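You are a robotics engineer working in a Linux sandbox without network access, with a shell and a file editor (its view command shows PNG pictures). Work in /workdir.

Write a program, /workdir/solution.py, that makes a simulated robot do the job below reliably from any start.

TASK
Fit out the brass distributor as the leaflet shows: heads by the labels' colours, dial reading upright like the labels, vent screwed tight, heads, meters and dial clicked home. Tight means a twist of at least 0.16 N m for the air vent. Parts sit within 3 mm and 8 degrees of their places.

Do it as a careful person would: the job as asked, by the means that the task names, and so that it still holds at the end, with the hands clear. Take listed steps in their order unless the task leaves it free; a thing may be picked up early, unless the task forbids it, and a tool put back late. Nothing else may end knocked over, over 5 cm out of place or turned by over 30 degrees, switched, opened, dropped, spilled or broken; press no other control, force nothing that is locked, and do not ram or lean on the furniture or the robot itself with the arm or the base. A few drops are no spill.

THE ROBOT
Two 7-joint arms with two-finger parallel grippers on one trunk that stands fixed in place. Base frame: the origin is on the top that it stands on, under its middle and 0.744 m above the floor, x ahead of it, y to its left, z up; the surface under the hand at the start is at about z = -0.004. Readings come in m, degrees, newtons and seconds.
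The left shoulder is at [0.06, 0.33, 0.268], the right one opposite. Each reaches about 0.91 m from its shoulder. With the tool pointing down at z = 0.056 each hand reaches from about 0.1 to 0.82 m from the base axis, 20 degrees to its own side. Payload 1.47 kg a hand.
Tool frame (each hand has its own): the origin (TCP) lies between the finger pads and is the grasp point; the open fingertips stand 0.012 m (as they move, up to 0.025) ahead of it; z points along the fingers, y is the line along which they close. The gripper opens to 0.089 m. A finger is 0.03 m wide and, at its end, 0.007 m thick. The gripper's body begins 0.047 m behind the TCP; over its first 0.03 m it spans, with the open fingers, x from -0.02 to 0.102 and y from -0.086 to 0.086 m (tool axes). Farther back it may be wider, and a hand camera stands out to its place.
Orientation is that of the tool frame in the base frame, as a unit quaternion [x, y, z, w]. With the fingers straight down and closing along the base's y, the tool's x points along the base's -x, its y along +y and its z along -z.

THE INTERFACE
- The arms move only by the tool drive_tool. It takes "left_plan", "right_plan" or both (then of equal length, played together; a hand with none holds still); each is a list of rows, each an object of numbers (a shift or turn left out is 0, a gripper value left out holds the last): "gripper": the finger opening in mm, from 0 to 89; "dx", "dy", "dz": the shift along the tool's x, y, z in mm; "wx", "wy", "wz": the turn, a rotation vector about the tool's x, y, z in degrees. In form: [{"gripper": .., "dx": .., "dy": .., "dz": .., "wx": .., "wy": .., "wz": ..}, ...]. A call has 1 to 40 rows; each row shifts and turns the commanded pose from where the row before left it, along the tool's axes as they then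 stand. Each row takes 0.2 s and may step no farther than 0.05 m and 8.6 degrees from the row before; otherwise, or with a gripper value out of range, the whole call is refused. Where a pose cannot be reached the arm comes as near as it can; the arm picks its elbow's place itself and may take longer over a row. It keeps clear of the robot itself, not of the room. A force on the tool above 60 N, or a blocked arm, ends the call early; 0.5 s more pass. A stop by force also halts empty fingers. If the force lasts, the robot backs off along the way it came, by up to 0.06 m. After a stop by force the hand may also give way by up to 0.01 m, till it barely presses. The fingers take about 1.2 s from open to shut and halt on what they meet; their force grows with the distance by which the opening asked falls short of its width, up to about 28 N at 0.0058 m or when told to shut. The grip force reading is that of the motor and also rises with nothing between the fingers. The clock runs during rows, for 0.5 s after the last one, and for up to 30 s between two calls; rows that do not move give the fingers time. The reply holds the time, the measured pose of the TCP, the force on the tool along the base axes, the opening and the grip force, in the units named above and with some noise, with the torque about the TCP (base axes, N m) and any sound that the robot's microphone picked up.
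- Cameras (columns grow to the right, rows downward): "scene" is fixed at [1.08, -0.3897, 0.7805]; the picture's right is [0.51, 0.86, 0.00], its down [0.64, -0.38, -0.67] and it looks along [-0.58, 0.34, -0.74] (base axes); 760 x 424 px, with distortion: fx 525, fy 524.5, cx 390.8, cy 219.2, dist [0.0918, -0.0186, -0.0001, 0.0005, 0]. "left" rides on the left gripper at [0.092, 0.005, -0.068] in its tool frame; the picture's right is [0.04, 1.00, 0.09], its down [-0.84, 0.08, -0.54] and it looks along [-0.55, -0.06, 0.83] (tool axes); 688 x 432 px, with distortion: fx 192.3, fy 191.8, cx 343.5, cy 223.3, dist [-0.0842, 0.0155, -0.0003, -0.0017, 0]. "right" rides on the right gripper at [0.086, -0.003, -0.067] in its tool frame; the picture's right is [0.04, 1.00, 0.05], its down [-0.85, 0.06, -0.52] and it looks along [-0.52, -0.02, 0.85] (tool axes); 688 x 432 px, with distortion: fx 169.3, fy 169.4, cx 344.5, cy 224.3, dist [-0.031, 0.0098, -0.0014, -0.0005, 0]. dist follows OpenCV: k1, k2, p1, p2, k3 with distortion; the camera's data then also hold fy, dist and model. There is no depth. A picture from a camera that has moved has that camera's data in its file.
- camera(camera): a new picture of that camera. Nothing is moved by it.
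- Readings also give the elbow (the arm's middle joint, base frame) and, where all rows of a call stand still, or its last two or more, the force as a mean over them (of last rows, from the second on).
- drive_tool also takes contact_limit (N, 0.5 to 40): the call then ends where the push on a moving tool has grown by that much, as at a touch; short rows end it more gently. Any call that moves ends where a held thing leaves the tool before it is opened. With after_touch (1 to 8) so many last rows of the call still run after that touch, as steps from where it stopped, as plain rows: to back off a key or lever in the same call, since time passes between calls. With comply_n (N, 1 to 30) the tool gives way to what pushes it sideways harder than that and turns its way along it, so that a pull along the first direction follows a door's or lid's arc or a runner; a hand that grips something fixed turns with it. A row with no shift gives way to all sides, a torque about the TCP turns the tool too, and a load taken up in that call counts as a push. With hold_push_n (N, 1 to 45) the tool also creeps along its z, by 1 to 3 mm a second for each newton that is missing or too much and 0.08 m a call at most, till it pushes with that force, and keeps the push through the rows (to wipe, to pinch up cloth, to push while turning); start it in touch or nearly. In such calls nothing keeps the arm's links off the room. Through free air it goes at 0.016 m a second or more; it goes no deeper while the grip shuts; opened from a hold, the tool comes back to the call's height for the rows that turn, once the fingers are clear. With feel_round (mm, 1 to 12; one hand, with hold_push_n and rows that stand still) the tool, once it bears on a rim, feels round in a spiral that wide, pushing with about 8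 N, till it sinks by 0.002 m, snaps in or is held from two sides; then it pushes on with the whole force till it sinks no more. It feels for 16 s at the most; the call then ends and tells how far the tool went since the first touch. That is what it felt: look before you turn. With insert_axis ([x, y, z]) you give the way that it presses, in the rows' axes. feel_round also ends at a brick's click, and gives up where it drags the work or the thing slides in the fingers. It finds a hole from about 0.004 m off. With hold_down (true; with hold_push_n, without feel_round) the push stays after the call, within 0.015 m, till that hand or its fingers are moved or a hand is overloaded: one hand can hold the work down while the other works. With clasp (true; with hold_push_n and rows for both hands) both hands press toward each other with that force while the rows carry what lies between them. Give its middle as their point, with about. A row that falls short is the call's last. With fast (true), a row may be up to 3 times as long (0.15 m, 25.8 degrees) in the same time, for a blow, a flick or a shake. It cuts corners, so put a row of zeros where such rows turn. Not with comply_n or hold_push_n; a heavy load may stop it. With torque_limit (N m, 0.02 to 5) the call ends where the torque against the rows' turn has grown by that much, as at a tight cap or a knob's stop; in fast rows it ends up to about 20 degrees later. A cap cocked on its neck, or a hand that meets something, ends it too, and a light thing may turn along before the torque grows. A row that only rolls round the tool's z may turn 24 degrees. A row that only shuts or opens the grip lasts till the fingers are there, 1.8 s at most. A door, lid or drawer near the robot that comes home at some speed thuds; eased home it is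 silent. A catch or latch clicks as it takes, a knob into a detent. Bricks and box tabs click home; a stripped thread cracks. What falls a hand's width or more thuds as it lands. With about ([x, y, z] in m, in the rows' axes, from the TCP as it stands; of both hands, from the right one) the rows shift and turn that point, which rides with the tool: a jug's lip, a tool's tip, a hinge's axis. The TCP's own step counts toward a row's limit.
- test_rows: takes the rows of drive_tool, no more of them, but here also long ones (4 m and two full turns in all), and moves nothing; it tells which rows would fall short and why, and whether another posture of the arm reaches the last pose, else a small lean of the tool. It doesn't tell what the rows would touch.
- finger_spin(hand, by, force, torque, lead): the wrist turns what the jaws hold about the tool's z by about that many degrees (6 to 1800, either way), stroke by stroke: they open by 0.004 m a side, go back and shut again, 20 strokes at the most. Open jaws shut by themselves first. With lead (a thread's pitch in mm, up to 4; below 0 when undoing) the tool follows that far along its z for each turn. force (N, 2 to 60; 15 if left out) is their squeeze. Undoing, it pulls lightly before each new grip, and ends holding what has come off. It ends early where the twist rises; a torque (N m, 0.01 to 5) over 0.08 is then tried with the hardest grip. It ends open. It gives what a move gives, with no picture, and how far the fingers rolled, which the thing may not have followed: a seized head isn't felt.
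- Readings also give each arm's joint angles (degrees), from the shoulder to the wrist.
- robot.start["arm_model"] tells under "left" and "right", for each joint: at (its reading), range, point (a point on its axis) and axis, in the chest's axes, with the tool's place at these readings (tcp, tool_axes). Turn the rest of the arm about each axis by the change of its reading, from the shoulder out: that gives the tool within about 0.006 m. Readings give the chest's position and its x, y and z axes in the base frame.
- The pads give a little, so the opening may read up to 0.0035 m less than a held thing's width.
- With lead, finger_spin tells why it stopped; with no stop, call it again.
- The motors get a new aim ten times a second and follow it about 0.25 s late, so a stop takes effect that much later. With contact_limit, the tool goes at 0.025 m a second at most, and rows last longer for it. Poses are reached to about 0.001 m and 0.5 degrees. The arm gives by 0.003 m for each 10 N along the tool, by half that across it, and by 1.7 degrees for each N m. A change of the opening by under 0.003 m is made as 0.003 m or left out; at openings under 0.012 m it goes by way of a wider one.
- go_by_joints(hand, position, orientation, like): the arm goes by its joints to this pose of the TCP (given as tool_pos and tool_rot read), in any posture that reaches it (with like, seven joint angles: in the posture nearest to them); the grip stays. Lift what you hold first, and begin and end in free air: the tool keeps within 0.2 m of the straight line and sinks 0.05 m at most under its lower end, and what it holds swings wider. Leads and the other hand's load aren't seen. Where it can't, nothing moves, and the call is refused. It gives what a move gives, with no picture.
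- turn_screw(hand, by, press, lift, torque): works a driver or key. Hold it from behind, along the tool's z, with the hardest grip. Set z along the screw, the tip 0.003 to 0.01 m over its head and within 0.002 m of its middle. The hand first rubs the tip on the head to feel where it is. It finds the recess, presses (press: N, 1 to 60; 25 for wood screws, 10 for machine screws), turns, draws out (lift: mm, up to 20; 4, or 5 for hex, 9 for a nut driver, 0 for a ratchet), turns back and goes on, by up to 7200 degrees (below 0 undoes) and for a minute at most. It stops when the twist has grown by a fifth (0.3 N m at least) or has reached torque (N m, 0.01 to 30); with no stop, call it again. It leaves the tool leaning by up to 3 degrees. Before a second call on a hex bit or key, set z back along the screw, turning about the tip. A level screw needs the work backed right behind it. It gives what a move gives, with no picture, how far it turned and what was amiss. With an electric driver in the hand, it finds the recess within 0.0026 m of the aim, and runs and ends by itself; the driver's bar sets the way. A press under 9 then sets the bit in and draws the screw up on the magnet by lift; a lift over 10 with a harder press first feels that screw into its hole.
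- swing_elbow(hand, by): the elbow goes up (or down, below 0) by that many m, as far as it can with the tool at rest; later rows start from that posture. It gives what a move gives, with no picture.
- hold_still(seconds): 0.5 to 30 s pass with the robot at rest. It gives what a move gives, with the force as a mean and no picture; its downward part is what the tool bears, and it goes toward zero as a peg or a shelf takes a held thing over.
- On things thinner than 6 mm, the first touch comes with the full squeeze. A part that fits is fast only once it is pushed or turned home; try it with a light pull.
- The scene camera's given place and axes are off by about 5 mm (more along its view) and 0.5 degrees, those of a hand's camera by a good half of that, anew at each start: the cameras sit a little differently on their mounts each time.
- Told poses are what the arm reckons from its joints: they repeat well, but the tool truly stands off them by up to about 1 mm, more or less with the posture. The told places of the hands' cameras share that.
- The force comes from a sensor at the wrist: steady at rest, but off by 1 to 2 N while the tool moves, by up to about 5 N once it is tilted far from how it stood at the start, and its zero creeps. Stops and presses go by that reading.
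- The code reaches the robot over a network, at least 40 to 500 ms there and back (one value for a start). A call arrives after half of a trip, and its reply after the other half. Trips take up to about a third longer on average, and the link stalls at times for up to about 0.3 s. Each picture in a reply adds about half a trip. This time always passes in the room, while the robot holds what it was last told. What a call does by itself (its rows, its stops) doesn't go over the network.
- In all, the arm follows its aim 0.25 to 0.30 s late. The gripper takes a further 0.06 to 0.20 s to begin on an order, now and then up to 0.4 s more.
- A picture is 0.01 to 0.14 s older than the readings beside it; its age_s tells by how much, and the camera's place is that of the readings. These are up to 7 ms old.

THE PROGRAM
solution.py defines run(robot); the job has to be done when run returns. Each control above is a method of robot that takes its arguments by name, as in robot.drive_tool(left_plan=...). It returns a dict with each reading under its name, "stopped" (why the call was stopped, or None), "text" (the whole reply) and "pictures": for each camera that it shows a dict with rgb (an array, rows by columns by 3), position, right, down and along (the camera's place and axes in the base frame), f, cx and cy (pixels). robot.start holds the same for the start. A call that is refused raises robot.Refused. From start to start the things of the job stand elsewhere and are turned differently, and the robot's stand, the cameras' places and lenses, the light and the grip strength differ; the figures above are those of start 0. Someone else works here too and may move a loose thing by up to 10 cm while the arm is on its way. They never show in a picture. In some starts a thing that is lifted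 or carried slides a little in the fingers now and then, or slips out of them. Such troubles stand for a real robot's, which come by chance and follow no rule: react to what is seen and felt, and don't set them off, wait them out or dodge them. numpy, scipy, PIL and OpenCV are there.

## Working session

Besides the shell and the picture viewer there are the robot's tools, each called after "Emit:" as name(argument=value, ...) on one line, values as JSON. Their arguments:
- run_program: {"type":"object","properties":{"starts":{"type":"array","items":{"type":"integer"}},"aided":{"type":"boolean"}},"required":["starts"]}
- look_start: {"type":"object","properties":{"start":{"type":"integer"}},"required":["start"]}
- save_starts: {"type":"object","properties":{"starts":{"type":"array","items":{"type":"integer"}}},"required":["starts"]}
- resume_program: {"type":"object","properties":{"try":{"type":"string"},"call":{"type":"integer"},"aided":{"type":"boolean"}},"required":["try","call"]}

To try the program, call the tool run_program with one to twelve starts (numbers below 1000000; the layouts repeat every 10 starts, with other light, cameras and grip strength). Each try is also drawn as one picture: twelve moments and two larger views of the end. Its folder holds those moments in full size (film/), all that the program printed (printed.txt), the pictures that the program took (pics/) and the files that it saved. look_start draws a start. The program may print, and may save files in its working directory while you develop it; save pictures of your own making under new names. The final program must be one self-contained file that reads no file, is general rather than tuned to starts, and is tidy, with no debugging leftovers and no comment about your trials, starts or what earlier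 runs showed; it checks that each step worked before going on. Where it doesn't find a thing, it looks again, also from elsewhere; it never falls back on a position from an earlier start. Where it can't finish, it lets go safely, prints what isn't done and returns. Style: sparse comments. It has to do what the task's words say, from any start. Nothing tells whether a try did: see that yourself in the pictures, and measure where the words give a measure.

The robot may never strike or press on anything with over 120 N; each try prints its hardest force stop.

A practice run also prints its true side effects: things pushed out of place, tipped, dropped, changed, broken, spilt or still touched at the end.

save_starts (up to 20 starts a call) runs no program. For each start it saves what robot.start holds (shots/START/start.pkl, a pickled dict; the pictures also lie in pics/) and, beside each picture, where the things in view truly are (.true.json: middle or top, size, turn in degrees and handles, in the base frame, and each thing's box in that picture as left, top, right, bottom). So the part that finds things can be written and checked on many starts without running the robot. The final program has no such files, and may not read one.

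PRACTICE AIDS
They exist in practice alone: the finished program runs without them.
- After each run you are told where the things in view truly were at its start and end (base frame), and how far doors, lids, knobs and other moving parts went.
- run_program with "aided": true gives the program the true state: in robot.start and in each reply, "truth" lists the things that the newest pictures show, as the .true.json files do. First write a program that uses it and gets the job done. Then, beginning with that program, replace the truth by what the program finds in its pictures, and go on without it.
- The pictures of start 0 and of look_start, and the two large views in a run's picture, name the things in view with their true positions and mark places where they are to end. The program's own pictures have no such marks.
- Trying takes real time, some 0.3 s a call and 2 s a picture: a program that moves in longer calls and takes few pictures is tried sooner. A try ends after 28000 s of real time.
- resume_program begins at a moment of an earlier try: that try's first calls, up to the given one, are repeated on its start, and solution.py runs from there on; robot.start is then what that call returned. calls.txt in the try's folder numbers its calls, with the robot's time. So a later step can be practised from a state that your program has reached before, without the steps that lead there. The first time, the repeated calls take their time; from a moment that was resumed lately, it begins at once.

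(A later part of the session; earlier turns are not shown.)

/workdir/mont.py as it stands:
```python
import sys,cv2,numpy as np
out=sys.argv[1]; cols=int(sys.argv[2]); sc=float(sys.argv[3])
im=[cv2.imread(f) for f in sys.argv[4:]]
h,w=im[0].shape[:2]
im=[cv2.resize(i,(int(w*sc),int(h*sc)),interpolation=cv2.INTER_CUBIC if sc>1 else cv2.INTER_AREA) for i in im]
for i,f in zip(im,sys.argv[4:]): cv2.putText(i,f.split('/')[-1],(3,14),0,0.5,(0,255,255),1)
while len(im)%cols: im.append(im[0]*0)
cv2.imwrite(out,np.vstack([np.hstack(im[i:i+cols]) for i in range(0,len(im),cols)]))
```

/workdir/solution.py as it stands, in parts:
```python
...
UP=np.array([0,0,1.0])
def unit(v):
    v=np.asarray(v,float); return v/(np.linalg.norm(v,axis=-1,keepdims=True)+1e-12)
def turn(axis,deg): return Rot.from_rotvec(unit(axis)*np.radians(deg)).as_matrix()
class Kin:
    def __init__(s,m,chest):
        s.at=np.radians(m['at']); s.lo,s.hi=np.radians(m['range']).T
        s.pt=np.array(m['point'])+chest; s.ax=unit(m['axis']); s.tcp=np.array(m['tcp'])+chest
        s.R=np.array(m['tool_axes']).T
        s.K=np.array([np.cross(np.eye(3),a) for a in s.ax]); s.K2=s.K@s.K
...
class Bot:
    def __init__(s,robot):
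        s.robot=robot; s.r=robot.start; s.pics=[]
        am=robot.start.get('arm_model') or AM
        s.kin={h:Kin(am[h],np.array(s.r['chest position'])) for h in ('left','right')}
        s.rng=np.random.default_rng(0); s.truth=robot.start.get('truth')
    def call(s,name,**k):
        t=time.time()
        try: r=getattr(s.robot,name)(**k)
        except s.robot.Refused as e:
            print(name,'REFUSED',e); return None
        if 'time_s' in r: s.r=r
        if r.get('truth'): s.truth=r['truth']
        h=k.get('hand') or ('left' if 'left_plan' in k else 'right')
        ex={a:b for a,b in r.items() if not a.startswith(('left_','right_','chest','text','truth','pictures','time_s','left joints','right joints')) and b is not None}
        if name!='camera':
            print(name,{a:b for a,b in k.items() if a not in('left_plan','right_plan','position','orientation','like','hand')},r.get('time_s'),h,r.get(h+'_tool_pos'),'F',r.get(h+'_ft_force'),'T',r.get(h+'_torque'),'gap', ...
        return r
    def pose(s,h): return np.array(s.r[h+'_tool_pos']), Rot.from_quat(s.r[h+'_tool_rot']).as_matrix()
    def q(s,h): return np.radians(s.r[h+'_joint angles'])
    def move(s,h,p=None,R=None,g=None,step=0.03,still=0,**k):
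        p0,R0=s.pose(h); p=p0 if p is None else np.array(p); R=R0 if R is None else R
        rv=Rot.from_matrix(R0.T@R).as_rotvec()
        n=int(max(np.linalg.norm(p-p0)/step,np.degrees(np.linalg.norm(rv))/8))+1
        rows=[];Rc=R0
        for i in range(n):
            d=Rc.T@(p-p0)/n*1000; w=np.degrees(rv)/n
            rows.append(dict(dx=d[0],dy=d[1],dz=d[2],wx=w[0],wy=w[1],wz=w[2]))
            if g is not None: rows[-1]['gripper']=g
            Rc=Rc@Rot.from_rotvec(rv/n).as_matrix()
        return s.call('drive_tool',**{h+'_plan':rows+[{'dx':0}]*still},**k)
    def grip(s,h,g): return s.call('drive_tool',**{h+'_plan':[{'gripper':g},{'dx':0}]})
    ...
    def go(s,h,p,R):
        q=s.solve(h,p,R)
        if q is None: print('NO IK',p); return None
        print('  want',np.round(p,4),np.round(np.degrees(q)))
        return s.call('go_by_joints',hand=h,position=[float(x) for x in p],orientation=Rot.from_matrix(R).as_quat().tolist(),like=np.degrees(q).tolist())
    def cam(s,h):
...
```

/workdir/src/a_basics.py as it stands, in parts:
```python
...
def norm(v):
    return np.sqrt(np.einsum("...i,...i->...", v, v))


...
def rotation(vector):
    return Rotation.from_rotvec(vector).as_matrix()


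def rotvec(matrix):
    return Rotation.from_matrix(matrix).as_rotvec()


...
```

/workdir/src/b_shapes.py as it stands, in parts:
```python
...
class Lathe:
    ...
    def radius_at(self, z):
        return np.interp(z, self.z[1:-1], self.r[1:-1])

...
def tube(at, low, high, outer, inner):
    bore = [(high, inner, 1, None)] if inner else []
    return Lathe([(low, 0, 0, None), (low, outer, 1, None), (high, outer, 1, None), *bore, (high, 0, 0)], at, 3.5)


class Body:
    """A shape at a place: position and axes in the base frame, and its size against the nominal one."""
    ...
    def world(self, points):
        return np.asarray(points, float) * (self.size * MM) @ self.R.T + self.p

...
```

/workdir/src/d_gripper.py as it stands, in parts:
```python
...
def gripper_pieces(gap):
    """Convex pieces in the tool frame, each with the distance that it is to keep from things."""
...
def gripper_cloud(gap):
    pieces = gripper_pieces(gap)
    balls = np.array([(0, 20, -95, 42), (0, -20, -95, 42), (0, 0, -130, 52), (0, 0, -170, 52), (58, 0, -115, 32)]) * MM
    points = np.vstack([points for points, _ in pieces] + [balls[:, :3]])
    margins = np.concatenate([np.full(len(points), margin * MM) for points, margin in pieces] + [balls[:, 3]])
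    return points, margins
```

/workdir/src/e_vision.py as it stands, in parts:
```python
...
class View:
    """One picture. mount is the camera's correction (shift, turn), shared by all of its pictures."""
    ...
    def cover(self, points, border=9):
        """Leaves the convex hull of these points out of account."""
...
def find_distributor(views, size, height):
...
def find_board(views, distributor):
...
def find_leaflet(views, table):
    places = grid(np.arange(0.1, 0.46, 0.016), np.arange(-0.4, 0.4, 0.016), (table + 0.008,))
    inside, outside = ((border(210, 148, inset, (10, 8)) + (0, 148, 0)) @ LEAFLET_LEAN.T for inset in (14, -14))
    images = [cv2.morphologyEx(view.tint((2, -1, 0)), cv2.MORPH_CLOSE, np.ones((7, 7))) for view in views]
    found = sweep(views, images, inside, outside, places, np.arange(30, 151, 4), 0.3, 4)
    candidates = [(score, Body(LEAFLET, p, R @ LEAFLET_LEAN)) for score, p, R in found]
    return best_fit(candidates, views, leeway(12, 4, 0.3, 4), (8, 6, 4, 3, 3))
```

```bash
cd /workdir && cat > src/g_room.py <<'E'
# ---------------------------------------------------------------- what is known of the room

class Room:
    def __init__(self):
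        self.distributor = self.board = self.leaflet = None
        self.parts = []
        self.posts = [Body(tube((0, 0), 0, 900, 35, 0), (0, 0, 0), np.eye(3))]

    @property
    def table(self):
        return self.board.world((0, 0, -BOARD_THICK))[2]

    def solids(self, *without):
        bodies = [self.distributor, self.board, *self.parts]
        return [body for body in bodies if not any(body is other for other in without)]

    def distance(self, points, *without, far=0.03):
        stand = Body(LEAFLET_STAND, self.leaflet.p, self.leaflet.R)
        result = np.minimum(points[..., 2] - self.table, far)
        for body in (stand, *self.posts):
            result = np.minimum(result, body.distance(points, far + 0.008) - 0.008)
        for body in self.solids(*without):
            result = np.minimum(result, body.distance(points, far))
        return result

    def gripper_room(self, ps, Rs, gap, *without, far=0.02):
        """For each tool pose, how much room the gripper has to spare."""
        points, margins = gripper_cloud(round(gap))
        result = np.full(len(ps), far)
        for group in (margins < 0.02, margins >= 0.02):
            placed = points[group] @ np.swapaxes(Rs, -1, -2) + ps[:, None]
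            spare = self.distance(placed, *without, far=far + margins[group].max()) - margins[group]
            result = np.minimum(result, spare.min(1))
        return result

    def part_room(self, part, feet, axes, far=0.02):
        """For each pose of the part, how far it stays from everything else."""
        heights = np.linspace(0, part.shape.length, 7)
        radii = part.shape.radius_at(heights) * part.size * MM
        placed = feet[:, None] + axes[:, None] * (heights * part.size * MM)[:, None]
        return np.minimum((self.distance(placed, part, far=far + radii.max()) - radii).min(1), far)
E
cat > src/h_arm.py <<'E'
# ---------------------------------------------------------------- the arms

class Trouble(Exception):
    """A step did not work out; the caller looks again and tries anew."""


def facing(yaw, pitch=0.0):
    """The tool pointing down, its camera side toward yaw and raised by pitch."""
    return turn(UP, yaw) @ np.diag([1.0, -1, -1]) @ turn(EY, pitch)


class Chain:
    """Kinematics of one arm, for many postures at once."""
    EASY = np.radians([0, 20, 0, 90, 0, 70, 0])
    STRAIN = np.array([0, 0, 1, 0, 0.25, 0, 0])

    def __init__(self, model, chest, chest_axes):
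        self.at = np.radians(model["at"])
        low, high = np.radians(model["range"]).T
        self.low = np.maximum(low + 0.25, np.radians([-130, -80, -100, 15, -150, -70, -180]))
        self.high = np.minimum(high - 0.25, np.radians([130, 105, 100, 158, 150, 130, 180]))
        self.points = np.vstack([model["point"], model["tcp"]]) @ chest_axes + chest
        self.axes = unit(model["axis"]) @ chest_axes
        self.tool = rotation(rotvec((np.array(model["tool_axes"]) @ chest_axes).T))
        self.skews = np.array([np.cross(np.eye(3), axis) for axis in self.axes])
        self.shoulder = self.points[0]

    def forward(self, q):
        R, p = np.tile(np.eye(3), (len(q), 1, 1)), np.tile(self.shoulder, (len(q), 1))
        joints, axes = [], []
        for j, K in enumerate(self.skews):
            joints.append(p)
            axes.append(R @ self.axes[j])
            angle = (q[:, j] - self.at[j])[:, None, None]
            R = R @ (np.eye(3) + np.sin(angle) * K + (1 - np.cos(angle)) * (K @ K))
            p = p + R @ (self.points[j + 1] - self.points[j])
        return p, R @ self.tool, np.stack(joints, 1), np.stack(axes, 1)

    def follow(self, q, ps, Rs, steps=8, ease=0.0):
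        """Postures near q for these poses, and which of them reach theirs within the limits."""
        for step in range(steps + 1):
            p, R, joints, axes = self.forward(q)
            error = np.hstack([ps - p, 0.15 * np.cross(R, Rs, axis=-2).sum(-1)])
            if step == steps:
                reached = (norm(error) < 5e-4) & (np.sum(R * Rs, (1, 2)) > 2)
                return q, reached & (q[:, 6] > self.low[6]) & (q[:, 6] < self.high[6])
            Jt = np.concatenate([np.cross(axes, p[:, None] - joints), 0.3 * axes], 2)
            J = np.swapaxes(Jt, 1, 2)
            drift = ((self.EASY - q) * self.STRAIN * (ease if step < steps - 5 else 0))[..., None]
            dq = (drift + Jt @ np.linalg.solve(J @ Jt + 1e-4 * np.eye(6), error[..., None] - J @ drift))[..., 0]
            q = q + dq * np.minimum(1, 0.5 / (np.abs(dq).max(1, keepdims=True) + 1e-9))
            q[:, :6] = np.clip(q[:, :6], self.low[:6], self.high[:6])
            q[:, 6] = (q[:, 6] + np.pi) % (2 * np.pi) - np.pi

    def solve(self, ps, Rs):
        """Postures with the elbow up."""
        q = np.tile(self.EASY, (len(ps), 1))
        out = ps - 0.25 * Rs[..., 2] - self.shoulder
        q[:, 0] = np.arctan2(out[:, 1], out[:, 0]) * self.axes[0, 2]
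        _, R, _, axes = self.forward(q)
        rest = np.swapaxes(R, 1, 2) @ Rs
        roll = np.arctan2(rest[:, 1, 0] - rest[:, 0, 1], rest[:, 0, 0] + rest[:, 1, 1])
        q[:, 6] = roll * np.sum(axes[:, 6] * R[..., 2], 1)
        return self.follow(q, ps, Rs, 18, ease=0.5)

    def awkwardness(self, q):
        near_limit = np.maximum(0.3 - np.minimum(q - self.low, self.high - q), 0) / 0.3
        straight_wrist = np.maximum(0.35 - q[:, 5], 0).clip(0, 0.35) / 0.35
        return np.square(q) @ self.STRAIN + np.square(near_limit).sum(1) + 0.6 * straight_wrist

    def balls(self, q):
        """Middles and radii of balls that hold the arm's links."""
        _, _, joints, axes = self.forward(q)
        shoulder, upper, elbow, wrist, flange = (joints[:, j] for j in (0, 2, 3, 5, 6))
        forearm = axes[:, 4] * np.sum(axes[:, 4] * (elbow - wrist), 1)[:, None]
        back = axes[:, 6] * np.sum(axes[:, 6] * (wrist - flange), 1)[:, None]
        middles = [(shoulder + upper) / 2, upper, elbow, *[wrist + forearm * t for t in (0.85, 0.68, 0.5, 0.34, 0.17, 0)],
                   flange + back, flange + 0.55 * back]
        return np.stack(middles, 1), np.array([70, 75, 95, 70, 60, 65, 80, 85, 85, 58, 55]) * MM


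class Arm:
    def __init__(self, robot, name, room, readings):
        self.robot, self.name, self.room, self.readings = robot, name, room, readings
        self.chain = Chain(robot.start["arm_model"][name], np.array(readings["chest position"]), np.array(readings["chest axes"]))
        self.side = np.sign(self.chain.shoulder[1])
        self.mount = np.zeros(6)
        self.held = None

    def reading(self, what):
        return np.array(self.readings[f"{self.name}_{what}"], float)

    p = property(lambda self: self.reading("tool_pos"))
    R = property(lambda self: Rotation.from_quat(self.reading("tool_rot")).as_matrix())
    q = property(lambda self: np.radians(self.reading("joint angles")))
    gap = property(lambda self: float(np.clip(self.reading("finger_gap") / MM, 0, 89)))
    force = property(lambda self: self.reading("ft_force"))

    def call(self, control, **arguments):
        try:
            reply = getattr(self.robot, control)(**arguments)
        except self.robot.Refused as refusal:
            raise Trouble(f"{control} was refused: {refusal}") from None
        self.readings.update(reply)
        return reply

    def drive(self, rows, **options):
        return self.call("drive_tool", **{f"{self.name}_plan": rows}, **options)

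    def rest(self, rows=2, **options):
        return self.drive([{"dx": 0.0}] * rows, **options)

    def grip(self, gap):
        return self.drive([{"gripper": float(np.clip(gap, 0, 89))}, {"dx": 0.0}, {"dx": 0.0}])

    def shift(self, by, R=None, step=0.02, rest=0, **options):
        """Shifts the tool along a straight line, turning it to R on the way."""
        frame = self.R
        spin = np.zeros(3) if R is None else rotvec(frame.T @ R)
        count = min(int(max(norm(by) / step, np.degrees(norm(spin)) / 6)) + 1, 40 - rest)
        rows = []
        for _ in range(count):
            values = (*(frame.T @ by / count / MM), *np.degrees(spin / count))
            rows.append(dict(zip(("dx", "dy", "dz", "wx", "wy", "wz"), map(float, values))))
            frame = frame @ rotation(spin / count)
        return self.drive(rows + [{"dx": 0.0}] * rest, **options)

    def align(self, p, R, within=0.3 * MM):
        for _ in range(3):
            if norm(p - self.p) < within and norm(rotvec(self.R.T @ R)) < 0.006:
                break
            if self.shift(p - self.p, R, step=0.012, rest=2)["stopped"]:
                raise Trouble("the hand met something")

    def look(self):
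        view = View(self.name, self.robot.camera(camera=self.name)["pictures"][self.name], self.mount)
        for points, _ in gripper_pieces(round(self.gap))[:-2]:
            view.cover(points @ self.R.T + self.p)
        return view

    def link_room(self, q, far=0.02):
        middles, radii = self.chain.balls(q)
        return np.minimum((self.room.distance(middles, far=far + radii.max()) - radii).min(1), far)

    def postures(self, ps, Rs):
        """A posture for each pose and its cost, which is infinite where the arm can't stand so."""
        q, reached = self.chain.solve(ps, Rs)
        spare = self.link_room(q, 0.04)
        return q, np.where(reached & (spare > 0), self.chain.awkwardness(q) + 25 * (0.04 - spare), np.inf)

    def effort(self, q, start=None):
        return norm((q - (self.q if start is None else start)) * (2, 2, 1, 1, 1, 1, 0.6))

    def route_room(self, route):
        """The least room along a route of postures, against what it should have at each place."""
        q = np.vstack([np.linspace(a, b, int(self.effort(a, b) / 0.06) + 3) for a, b in zip(route, route[1:])])
        ps, Rs, _, _ = self.chain.forward(q)
        spare = np.minimum(self.link_room(q), self.room.gripper_room(ps, Rs, self.gap))
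        if self.held:
            spare = np.minimum(spare, self.room.part_room(self.held, ps + Rs @ self.held.p, Rs @ self.held.axis))
        ends = [spare[k] - 0.002 + 0.02 * self.effort(q, q[k]) for k in (0, -1)]
        return (spare - np.minimum(np.minimum(*ends), 0.016)).min()

    def routes(self, goal):
        ends = np.array([self.q, goal])
        ps, Rs, _, _ = self.chain.forward(ends)
        yield list(ends)
        for lift in (0.03, 0.07, 0.12, 0.2, 0.3):
            tops = np.column_stack([ps[:, :2], np.maximum(ps[:, 2], ps[:, 2].min() + lift)])
            a, b = self.chain.follow(ends, tops, Rs)[0]
            a[6], b[6] = ends[:, 6]
            yield from ([ends[0], *between, goal] for between in ([a], [b], [a, b]))
            middle = np.where(np.isin(range(7), (0, 6)), ends.mean(0), np.radians([0, 10, 0, 105, 0, 90, 0]))
            if lift > 0.1:
                yield [ends[0], a, middle, b, goal]

    def travel(self, goal):
        """Goes to a posture by a route that keeps clear of everything known."""
        route = next((route for route in self.routes(goal) if self.route_room(route) >= 0), None)
        if route is None:
            raise Trouble("the arm finds no free way")
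        for a, b in zip(route, route[1:]):
            self.hop(a, b)
        self.rest(1)

    def hop(self, a, b, splits=2):
        ps, Rs, _, _ = self.chain.forward(np.linspace(a, b, 7))
        bends = ps[:, 2].min() < ps[[0, -1], 2].min() - 0.02 or norm(ps[3] - (ps[0] + ps[-1]) / 2) > 0.1
        if not (bends and splits):
            try:
                reply = self.call("go_by_joints", hand=self.name, position=ps[-1].tolist(), like=np.degrees(b).tolist(),
                                  orientation=Rotation.from_matrix(Rs[-1]).as_quat().tolist())
            except Trouble:
                if not splits:
                    raise
            else:
                if reply["stopped"] or norm(self.p - ps[-1]) > 0.015:
                    raise Trouble("the arm did not get through")
                return
        self.hop(a, (a + b) / 2, splits - 1)
        self.hop((a + b) / 2, b, splits - 1)

    def park(self):
        p, R = self.chain.shoulder + (0.27, 0.25 * self.side, 0.02), facing(-20 * self.side)
        if norm(self.p - p) > 0.02:
            self.travel(self.chain.solve(p[None], R[None])[0][0])

    def viewpoints(self, target, distance, earlier=(), without=()):
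        """Postures from which the camera sees the target points anew, the best first."""
        middle = target.mean(0)
        aims = [(facing(yaw, pitch), unit((-0.3, aside, 1)) * distance * farther) for yaw in range(0, 360, 30)
                for pitch in (-20, 0, 20, 35) for aside in (-0.45, 0, 0.45) for farther in (1, 1.3)]
        Rs = np.array([R for R, _ in aims])
        rays = np.array([R @ ray for R, ray in aims])
        ps = middle - rays - Rs @ (0.089, 0, -0.068)
        q, cost = self.postures(ps, Rs)
        cost += 0.3 * self.effort(q) + 3 * norm(rays) / distance
        cost[(self.room.gripper_room(ps, Rs, self.gap) < 0.015) | (ps[:, 2] < self.room.table + 0.115)] = np.inf
        probes = target[:, None] - unit(rays)[:, None, None] * np.linspace(0.012, 0.12, 10)[:, None]
        cost += 4 * (self.room.distance(probes, *without, far=0) < 0).any(2).mean(1)
        for view in earlier:
            alike = norm(unit(rays) - unit(middle - view.eye)) / 0.65
            cost += 2.5 * np.maximum(1 - alike, 0)
        return [q[i] for i in np.argsort(cost) if np.isfinite(cost[i])]

    def look_from(self, postures):
        for q in postures[:6]:
            try:
                self.travel(q)
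                return self.look()
            except Trouble:
                continue
        raise Trouble("the camera can't be brought there")
E
cat > exp/trace.py <<'E'
import pickle, time, builtins
_LOG = open('log.txt', 'w')
_STATE = dict(t=0.0, n=0, truth={}, pics=0, t0=time.time())
def log(*a):
    with np.printoptions(suppress=True, precision=2, linewidth=200):
        builtins.print('%4d %6.1f' % (_STATE['n'], _STATE['t']), *[round(float(x), 2) if isinstance(x, (float, np.floating)) else x for x in a], file=_LOG, flush=True)
def print(*a):
    log('PRINT', *a); builtins.print('[%d %.0f]' % (_STATE['n'], _STATE['t']), *a)
class Traced:
    def __init__(s, robot):
        s._r = robot; s.start = robot.start; s.Refused = robot.Refused; s._read = {}; s._meta = []
        s._note(robot.start)
    def _note(s, r):
        s._read.update({a: b for a, b in r.items() if a.startswith(('left_', 'right_'))})
        _STATE['t'] = r.get('time_s', _STATE['t'])
        if r.get('truth'): _STATE['truth'] = r['truth']
        for k, p in (r.get('pictures') or {}).items():
            s._meta.append(dict({a: b for a, b in p.items() if a != 'rgb'}, name=k, n=_STATE['n'], read=dict(s._read), truth=r.get('truth')))
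            pickle.dump(s._meta, open('meta.pkl', 'wb'))
    def __getattr__(s, name):
        def f(**k):
            h = k.get('hand') or k.get('camera') or ('left' if 'left_plan' in k else 'right')
            _STATE['n'] += 1
            try: r = getattr(s._r, name)(**k)
            except s.Refused as e:
                log('  ', name, 'REFUSED', e, {a: np.round(b, 3) for a, b in k.items() if a in ('like', 'position')}); raise
            s._note(r)
            if name == 'camera':
                log('   cam', h); return r
            ex = {a: b for a, b in r.items() if not a.startswith(('left_', 'right_', 'chest', 'text', 'truth', 'pictures', 'time_s', 'left joints', 'right joints', 'stopped in', 'stops so')) and b is not None}
            if 'stopped' in ex: ex['stopped'] = ex['stopped'].split('; the comm')[0].replace('the force on the tool changed by as much as was asked', 'TOUCH')
            o = {a: b for a, b in k.items() if a not in ('left_plan', 'right_plan', 'position', 'orientation', 'like', 'hand')}
            rows = k.get(h + '_plan')
            if rows:
                o['d'] = [round(sum(x.get(a, 0) for x in rows), 1) for a in ('dx', 'dy', 'dz')]
                if 'gripper' in rows[0]: o['g'] = round(rows[0]['gripper'])
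            if 'like' in k: o['q'] = np.round(r[h + '_joint angles']).astype(int).tolist(); o['dq'] = int(np.abs(np.array(k['like']) - r[h + '_joint angles']).max())
            log('  ', {'drive_tool': 'dt', 'go_by_joints': 'go'}.get(name, name), h[0], str(o).replace("'", ''), np.array(r[h + '_tool_pos']) * 1000, 'F', r[h + '_ft_force'], 'gap', r[h + '_finger_gap'] * 1000, ex or '')
            return r
        return f
E
cat > exp/e4.py <<'E'
def run(robot):
    robot=Traced(robot)
    room=Room(); rd=dict(robot.start); arms={h:Arm(robot,h,room,rd) for h in HANDS}
    views=[View(k,p,np.zeros(6)) for k,p in robot.start['pictures'].items()]
    for v in views:
        for a in arms.values():
            for pts,_ in gripper_pieces(89)[:9]: v.cover(pts@a.R.T+a.p)
    D,a=find_distributor(views,1.02,0.004); B,b=find_board(views,D); L,c=find_leaflet(views,B.p[2]-0.0087)
    room.distributor,room.board,room.leaflet=D,B,L
    for a in sorted(arms.values(),key=lambda a:-a.side*a.p[1]): a.park()
    robot.camera(camera='scene')
    for a in arms.values():
        a.look()
        s=a.side*np.sign(B.R[1,0])
        vs=[]
        for loc in ((290*s,-60,10),(330*s,60,10),(230*s,0,10)):
            vs.append(a.look_from(a.viewpoints(B.world([loc]),0.25,vs)))
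        vs=[]
        for k in range(3):
            vs.append(a.look_from(a.viewpoints(D.world([(0,0,60)]),0.19,vs)))
        if a.name=='left':
            p=D.world((0,0,150)); R=facing(30); a.travel(a.postures(p[None],R[None])[0][0]); log('target',p*1000)
            a.align(p,R,1e-4); p=p-0.04*UP; log('target',p*1000); a.align(p,R,1e-4); log(np.degrees(rotvec(a.R.T@R)))
            a.shift(-0.008*UP,step=0.002,contact_limit=4,rest=2)
            for d in (0.5,0.5,-0.5,-0.5): a.shift(EY*d*MM,rest=2)
            a.shift(0.06*UP)
        a.park()
E
cat > mk.sh <<'E'
#!/bin/bash
cat src/[a-h]*.py exp/trace.py "$1" > solution.py && python3 -m py_compile solution.py
E
chmod +x mk.sh; ./mk.sh exp/e4.py
```

```text
(no output)
```

Emit:
run_program(starts=[4,7], aided=true)

```text
start 4: the program ran to its end; ended at 84 s after 64 calls; force stops 0; side effects: none; picture: runs/006_start4/film.png
truly, at the start (base frame, m): brass distributor middle [0.497, 0.021, 0.041], turned 118.0 degrees; valve insert middle [0.337, -0.351, 0.026], turned 145.0 degrees; valve insert middle [0.369, -0.196, 0.026], turned -2.0 degrees; valve insert middle [0.373, -0.327, 0.026], turned -133.0 degrees; red valve head middle [0.659, 0.064, 0.026], turned -122.0 degrees; flow meter middle [0.288, -0.15, 0.018], turned -13.0 degrees; green valve head middle [0.709, 0.142, 0.026], turned -93.0 degrees; flow meter middle [0.268, -0.219, 0.018], turned -133.0 degrees; blue valve head middle [0.818, 0.114, 0.017], turned 81.0 degrees; flow meter middle [0.209, -0.224, 0.018], turned 13.0 degrees; air vent middle [0.567, 0.203, 0.034], turned 52.0 degrees; temperature dial middle [0.664, 0.295, 0.024], turned 138.0 degrees; distributor leaflet middle [0.254, 0.255, 0.131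], turned 57.0 degrees; distributor parts board middle [0.479, -0.006, 0.014], turned 52.0 degrees
truly, at the end (base frame, m): brass distributor middle [0.497, 0.021, 0.041], turned 118.0 degrees; valve insert middle [0.337, -0.351, 0.026], turned 145.0 degrees; valve insert middle [0.369, -0.196, 0.026], turned -2.0 degrees; valve insert middle [0.373, -0.327, 0.026], turned -133.0 degrees; red valve head middle [0.659, 0.064, 0.026], turned -122.0 degrees; flow meter middle [0.288, -0.15, 0.018], turned -13.0 degrees; green valve head middle [0.709, 0.142, 0.026], turned -93.0 degrees; flow meter middle [0.268, -0.219, 0.018], turned -133.0 degrees; blue valve head middle [0.818, 0.114, 0.017], turned 81.0 degrees; flow meter middle [0.209, -0.224, 0.018], turned 13.0 degrees; air vent middle [0.567, 0.203, 0.034], turned 52.0 degrees; temperature dial middle [0.664, 0.295, 0.024], turned 138.0 degrees; distributor leaflet middle [0.254, 0.255, 0.131], turned 57.0 degrees

start 7: the program ran to its end; ended at 83 s after 63 calls; force stops 0; side effects: none; picture: runs/006_start7/film.png
truly, at the start (base frame, m): brass distributor middle [0.473, 0.046, 0.033], turned -179.0 degrees; valve insert middle [0.67, -0.287, 0.02], turned -36.0 degrees; valve insert middle [0.624, -0.235, 0.02], turned -135.0 degrees; valve insert middle [0.632, -0.149, 0.02], turned 176.0 degrees; red valve head middle [0.526, 0.188, 0.02], turned -105.0 degrees; flow meter middle [0.431, -0.123, 0.011], turned 10.0 degrees; green valve head middle [0.498, 0.331, 0.02], turned 7.0 degrees; flow meter middle [0.454, -0.212, 0.011], turned 11.0 degrees; blue valve head middle [0.513, 0.43, 0.02], turned -59.0 degrees; flow meter middle [0.478, -0.278, 0.011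], turned 42.0 degrees; air vent middle [0.393, 0.266, 0.017], turned 33.0 degrees; temperature dial middle [0.369, 0.334, 0.018], turned 175.0 degrees; distributor parts board middle [0.498, 0.071, 0.007], turned 99.0 degrees; distributor leaflet middle [0.17, -0.027, 0.125], turned 105.0 degrees
truly, at the end (base frame, m): brass distributor middle [0.473, 0.046, 0.033], turned -179.0 degrees; valve insert middle [0.67, -0.287, 0.02], turned -36.0 degrees; valve insert middle [0.624, -0.235, 0.02], turned -135.0 degrees; valve insert middle [0.632, -0.149, 0.02], turned 176.0 degrees; red valve head middle [0.526, 0.188, 0.02], turned -105.0 degrees; flow meter middle [0.431, -0.123, 0.011], turned 10.0 degrees; green valve head middle [0.498, 0.331, 0.02], turned 7.0 degrees; flow meter middle [0.454, -0.212, 0.011], turned 11.0 degrees; blue valve head middle [0.513, 0.43, 0.02], turned -59.0 degrees; flow meter middle [0.478, -0.278, 0.011], turned 42.0 degrees; air vent middle [0.393, 0.266, 0.017], turned 33.0 degrees; temperature dial middle [0.369, 0.334, 0.018], turned 175.0 degrees
```

```bash
cd /workdir; cat runs/006_start4/log.txt | grep -v "d: \[0.0, 0, 0\]"; ls runs/006_start4/pics | grep png | tr '\n' ' '; head -5 runs/006_start4/calls.txt | cut -c1-200; python3 mont.py v/a.png 4 0.68 $(ls runs/006_start4/pics/*.png | tail -15)
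```

```text
   1    6.9    go l {q: [-42, -21, -1, 128, 0, 73, -63], dq: 0} [330.2 580.4 288. ] F [0.1, 0.2, 0.0] gap 89.0 
   3   10.1    go r {q: [30, -32, -39, 114, -21, 81, -106], dq: 1} [ 428.3 -485.1  391.6] F [0.0, 0.0, -0.4] gap 89.0 
   4   12.5    go r {q: [-44, -21, 1, 128, 1, 73, -63], dq: 1} [ 329.7 -580.   288. ] F [-0.1, 0.0, 0.0] gap 89.0 
   6   13.3    cam scene
   7   13.3    cam left
   8   16.1    go l {q: [3, 17, 0, 117, -2, 26, 6], dq: 0} [652.3 298.  149.4] F [0.3, -0.2, 0.0] gap 89.0 
  10   17.0    cam left
  11   19.3    go l {q: [0, 9, -1, 116, 0, 54, 59], dq: 1} [559.1 338.1 166.6] F [0.0, 0.3, -0.1] gap 89.0 
  13   20.2    cam left
  14   22.6    go l {q: [23, 19, 0, 102, 0, 59, -7], dq: 0} [570.4 115.8 167. ] F [0.1, 0.2, -0.3] gap 89.0 
  16   23.5    cam left
  17   25.2    go l {q: [25, 15, 0, 109, 0, 56, -35], dq: 0} [541.7 105.8 162.6] F [-0.1, 0.2, 0.0] gap 89.0 
  19   26.1    cam left
  20   28.3    go l {q: [28, 13, 2, 109, -1, 58, -89], dq: 1} [513.3  64.8 176.8] F [0.2, 0.1, -0.4] gap 89.0 
  22   29.2    cam left
  23   30.9    go l {q: [32, -2, 4, 133, -26, 44, -96], dq: 3} [460.1 101.2 168.7] F [-0.3, -0.1, -0.3] gap 89.0 
  25   31.7    cam left
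  26   36.0    go l {q: [36, 15, -2, 110, 1, 54, 64], dq: 1} [496.4  34.2 154.8] F [0.4, 0.2, -0.1] gap 89.0 
  27   36.9 target [496.01  34.38 154.87]
  28   38.1    dt l {d: [-0.2, -0.2, -0.1]} [496.3  34.3 154.8] F [0.4, 0.4, 0.1] gap 89.0 
  29   39.4    dt l {d: [-0.2, -0.2, -0.1]} [496.3  34.3 154.8] F [0.4, 0.4, -0.1] gap 89.0 
  30   40.7    dt l {d: [-0.2, -0.2, -0.1]} [494.8  34.6 154.9] F [0.0, 0.1, 0.0] gap 89.0 
  30   40.7 target [496.01  34.38 114.87]
  31   42.6    dt l {d: [0.9, 1.0, 40.0]} [495.9  34.4 115.2] F [-0.4, 0.1, -0.2] gap 89.0 
  32   43.9    dt l {d: [0.1, 0.1, 0.3]} [496.4  34.1 114.9] F [0.3, -0.1, -0.3] gap 89.0 
  33   45.1    dt l {d: [-0.2, -0.4, 0.0]} [496.3  34.3 114.7] F [0.4, 0.2, -0.2] gap 89.0 
  33   45.1 [-0.03  0.11  0.27]
  34   47.2    dt l {contact_limit: 4, d: [0.0, 0.0, 8.0]} [496.5  34.3 106.9] F [-0.2, 0.2, 0.0] gap 89.0 
  35   48.5    dt l {d: [0.3, -0.4, -0.0]} [496.   35.2 107.1] F [-0.3, 0.2, 0.3] gap 89.0 
  36   49.8    dt l {d: [0.3, -0.4, -0.0]} [496.   35.2 107. ] F [-0.5, 0.1, 0.2] gap 89.0 
  37   51.1    dt l {d: [-0.3, 0.4, 0.0]} [496.   35.2 107. ] F [-0.3, 0.1, 0.2] gap 89.0 
  38   52.4    dt l {d: [-0.3, 0.4, 0.0]} [496.7  34.4 106.9] F [-0.3, 0.4, 0.4] gap 89.0 
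  39   53.9    dt l {d: [-0.1, -0.0, -60.0]} [496.3  35.  166.4] F [0.1, 0.1, -0.4] gap 89.0 
  40   56.0    go l {q: [-3, -4, -1, 119, 0, 65, 0], dq: 0} [511.1 364.6 240.3] F [-0.1, -0.1, -0.1] gap 89.0 
  41   58.2    go l {q: [-44, -21, 1, 128, 0, 73, -63], dq: 1} [329.7 580.2 288.2] F [0.0, -0.1, 0.0] gap 89.0 
  43   59.1    cam right
  44   61.5    go r {q: [-5, -7, 1, 134, -1, 73, -3], dq: 1} [ 384.  -358.7  165.2] F [0.1, 0.2, 0.1] gap 89.0 
  46   62.3    cam right
  47   64.2    go r {q: [26, -17, 2, 144, -11, 70, -28], dq: 0} [ 333.1 -237.7  165.2] F [0.0, 0.3, 0.0] gap 89.0 
  49   65.1    cam right
  50   66.9    go r {q: [49, -9, 1, 136, -4, 73, -9], dq: 0} [273.4 -98.5 165. ] F [0.0, 0.2, -0.1] gap 89.0 
  52   67.8    cam right
  53   69.7    go r {q: [45, 8, -2, 119, 0, 53, -48], dq: 2} [420.9  -3.7 162.4] F [0.0, 0.0, -0.3] gap 89.0 
  55   70.6    cam right
  56   72.8    go r {q: [36, 14, -3, 111, 1, 55, 2], dq: 3} [499.9 -50.8 161.7] F [0.0, 0.0, -0.6] gap 89.0 
  58   73.7    cam right
  59   75.7    go r {q: [49, 27, -2, 92, 1, 62, 47], dq: 1} [457.1 109.8 162.2] F [0.1, 0.1, -0.3] gap 89.0 
  61   76.6    cam right
  62   79.6    go r {q: [7, 3, -4, 110, 1, 68, -8], dq: 3} [ 547.6 -307.2  250.3] F [0.0, 0.2, -0.2] gap 89.0 
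  63   82.3    go r {q: [-44, -22, 1, 128, 0, 73, -63], dq: 0} [ 331.3 -580.   287.9] F [-0.1, 0.1, 0.2] gap 89.0 
000_left.png 000_right.png 000_scene.png 008_scene.png 009_left.png 012_left.png 016_left.png 019_left.png 023_left.png 026_left.png 030_left.png 053_right.png 056_right.png 060_right.png 063_right.png 067_right.png 070_right.png 074_right.png 1 6.9 s go_by_joints
2 7.8 s drive_tool
3 10.1 s go_by_joints
4 12.5 s go_by_joints
5 13.3 s drive_tool
```

View /workdir/v/a.png

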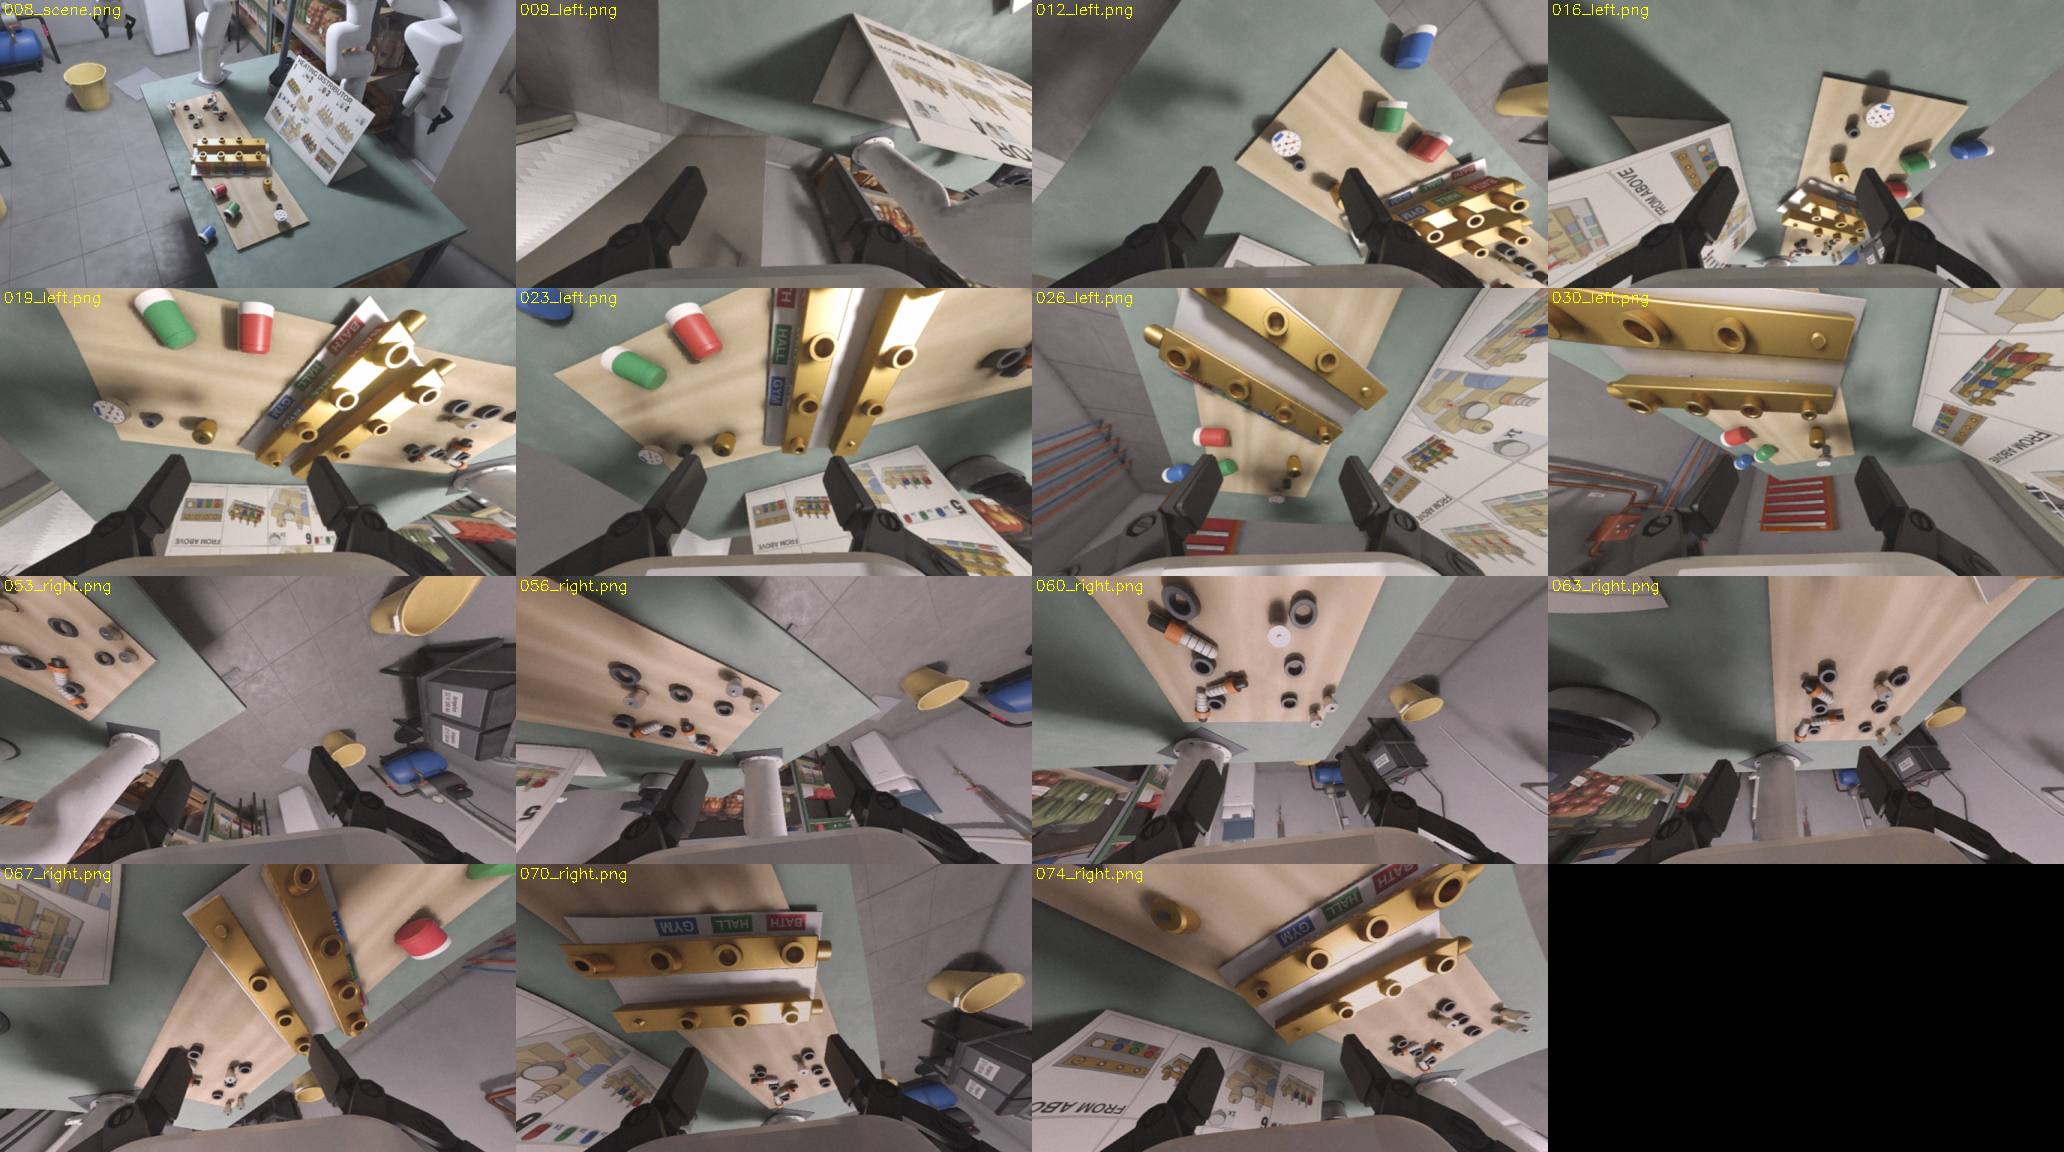

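```bash
cd /workdir && python3 - <<'E'
s=open('src/h_arm.py').read()
s=s.replace("def viewpoints(self, target, distance, earlier=(), without=()):","def viewpoints(self, target, distance, earlier=(), without=(), variety=0):")
s=s.replace('''            cost += 2.5 * np.maximum(1 - alike, 0)
''','''            turned = norm(Rs[..., 1] - view.axes[:, 0]) / 1.5
            cost += 2.5 * np.maximum(1 - alike, 0) + variety * np.maximum(1 - turned, 0)
''').replace("alike","apart")
s=s.replace("facing(-20 * self.side)","facing(70 * self.side)")
open('src/h_arm.py','w').write(s)
s=open('exp/e4.py').read()
s=s[:s.index("        for loc in")]+'''        for loc in ((290*s,-60,10),(340*s,50,10),(250*s,0,10)):
            vs.append(a.look_from(a.viewpoints(B.world([loc]),0.27,vs,variety=1.5)))
        for n in (['vent','dial'] if a.side>0 else ['insert','meter']):
            t=[t for t in robot.start['truth'] if n in t['name']]
            vs=[]
            for k in range(2 if t else 0): vs.append(a.look_from(a.viewpoints(np.array([t[-1]['centre']]),0.18,vs)))
        vs=[]
        for k in range(3):
            vs.append(a.look_from(a.viewpoints(D.world([(0,0,50)]),0.21,vs,variety=4)))
        a.park()
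'''
open('exp/e4.py','w').write(s)
E
./mk.sh exp/e4.py
```

```text
(no output)
```

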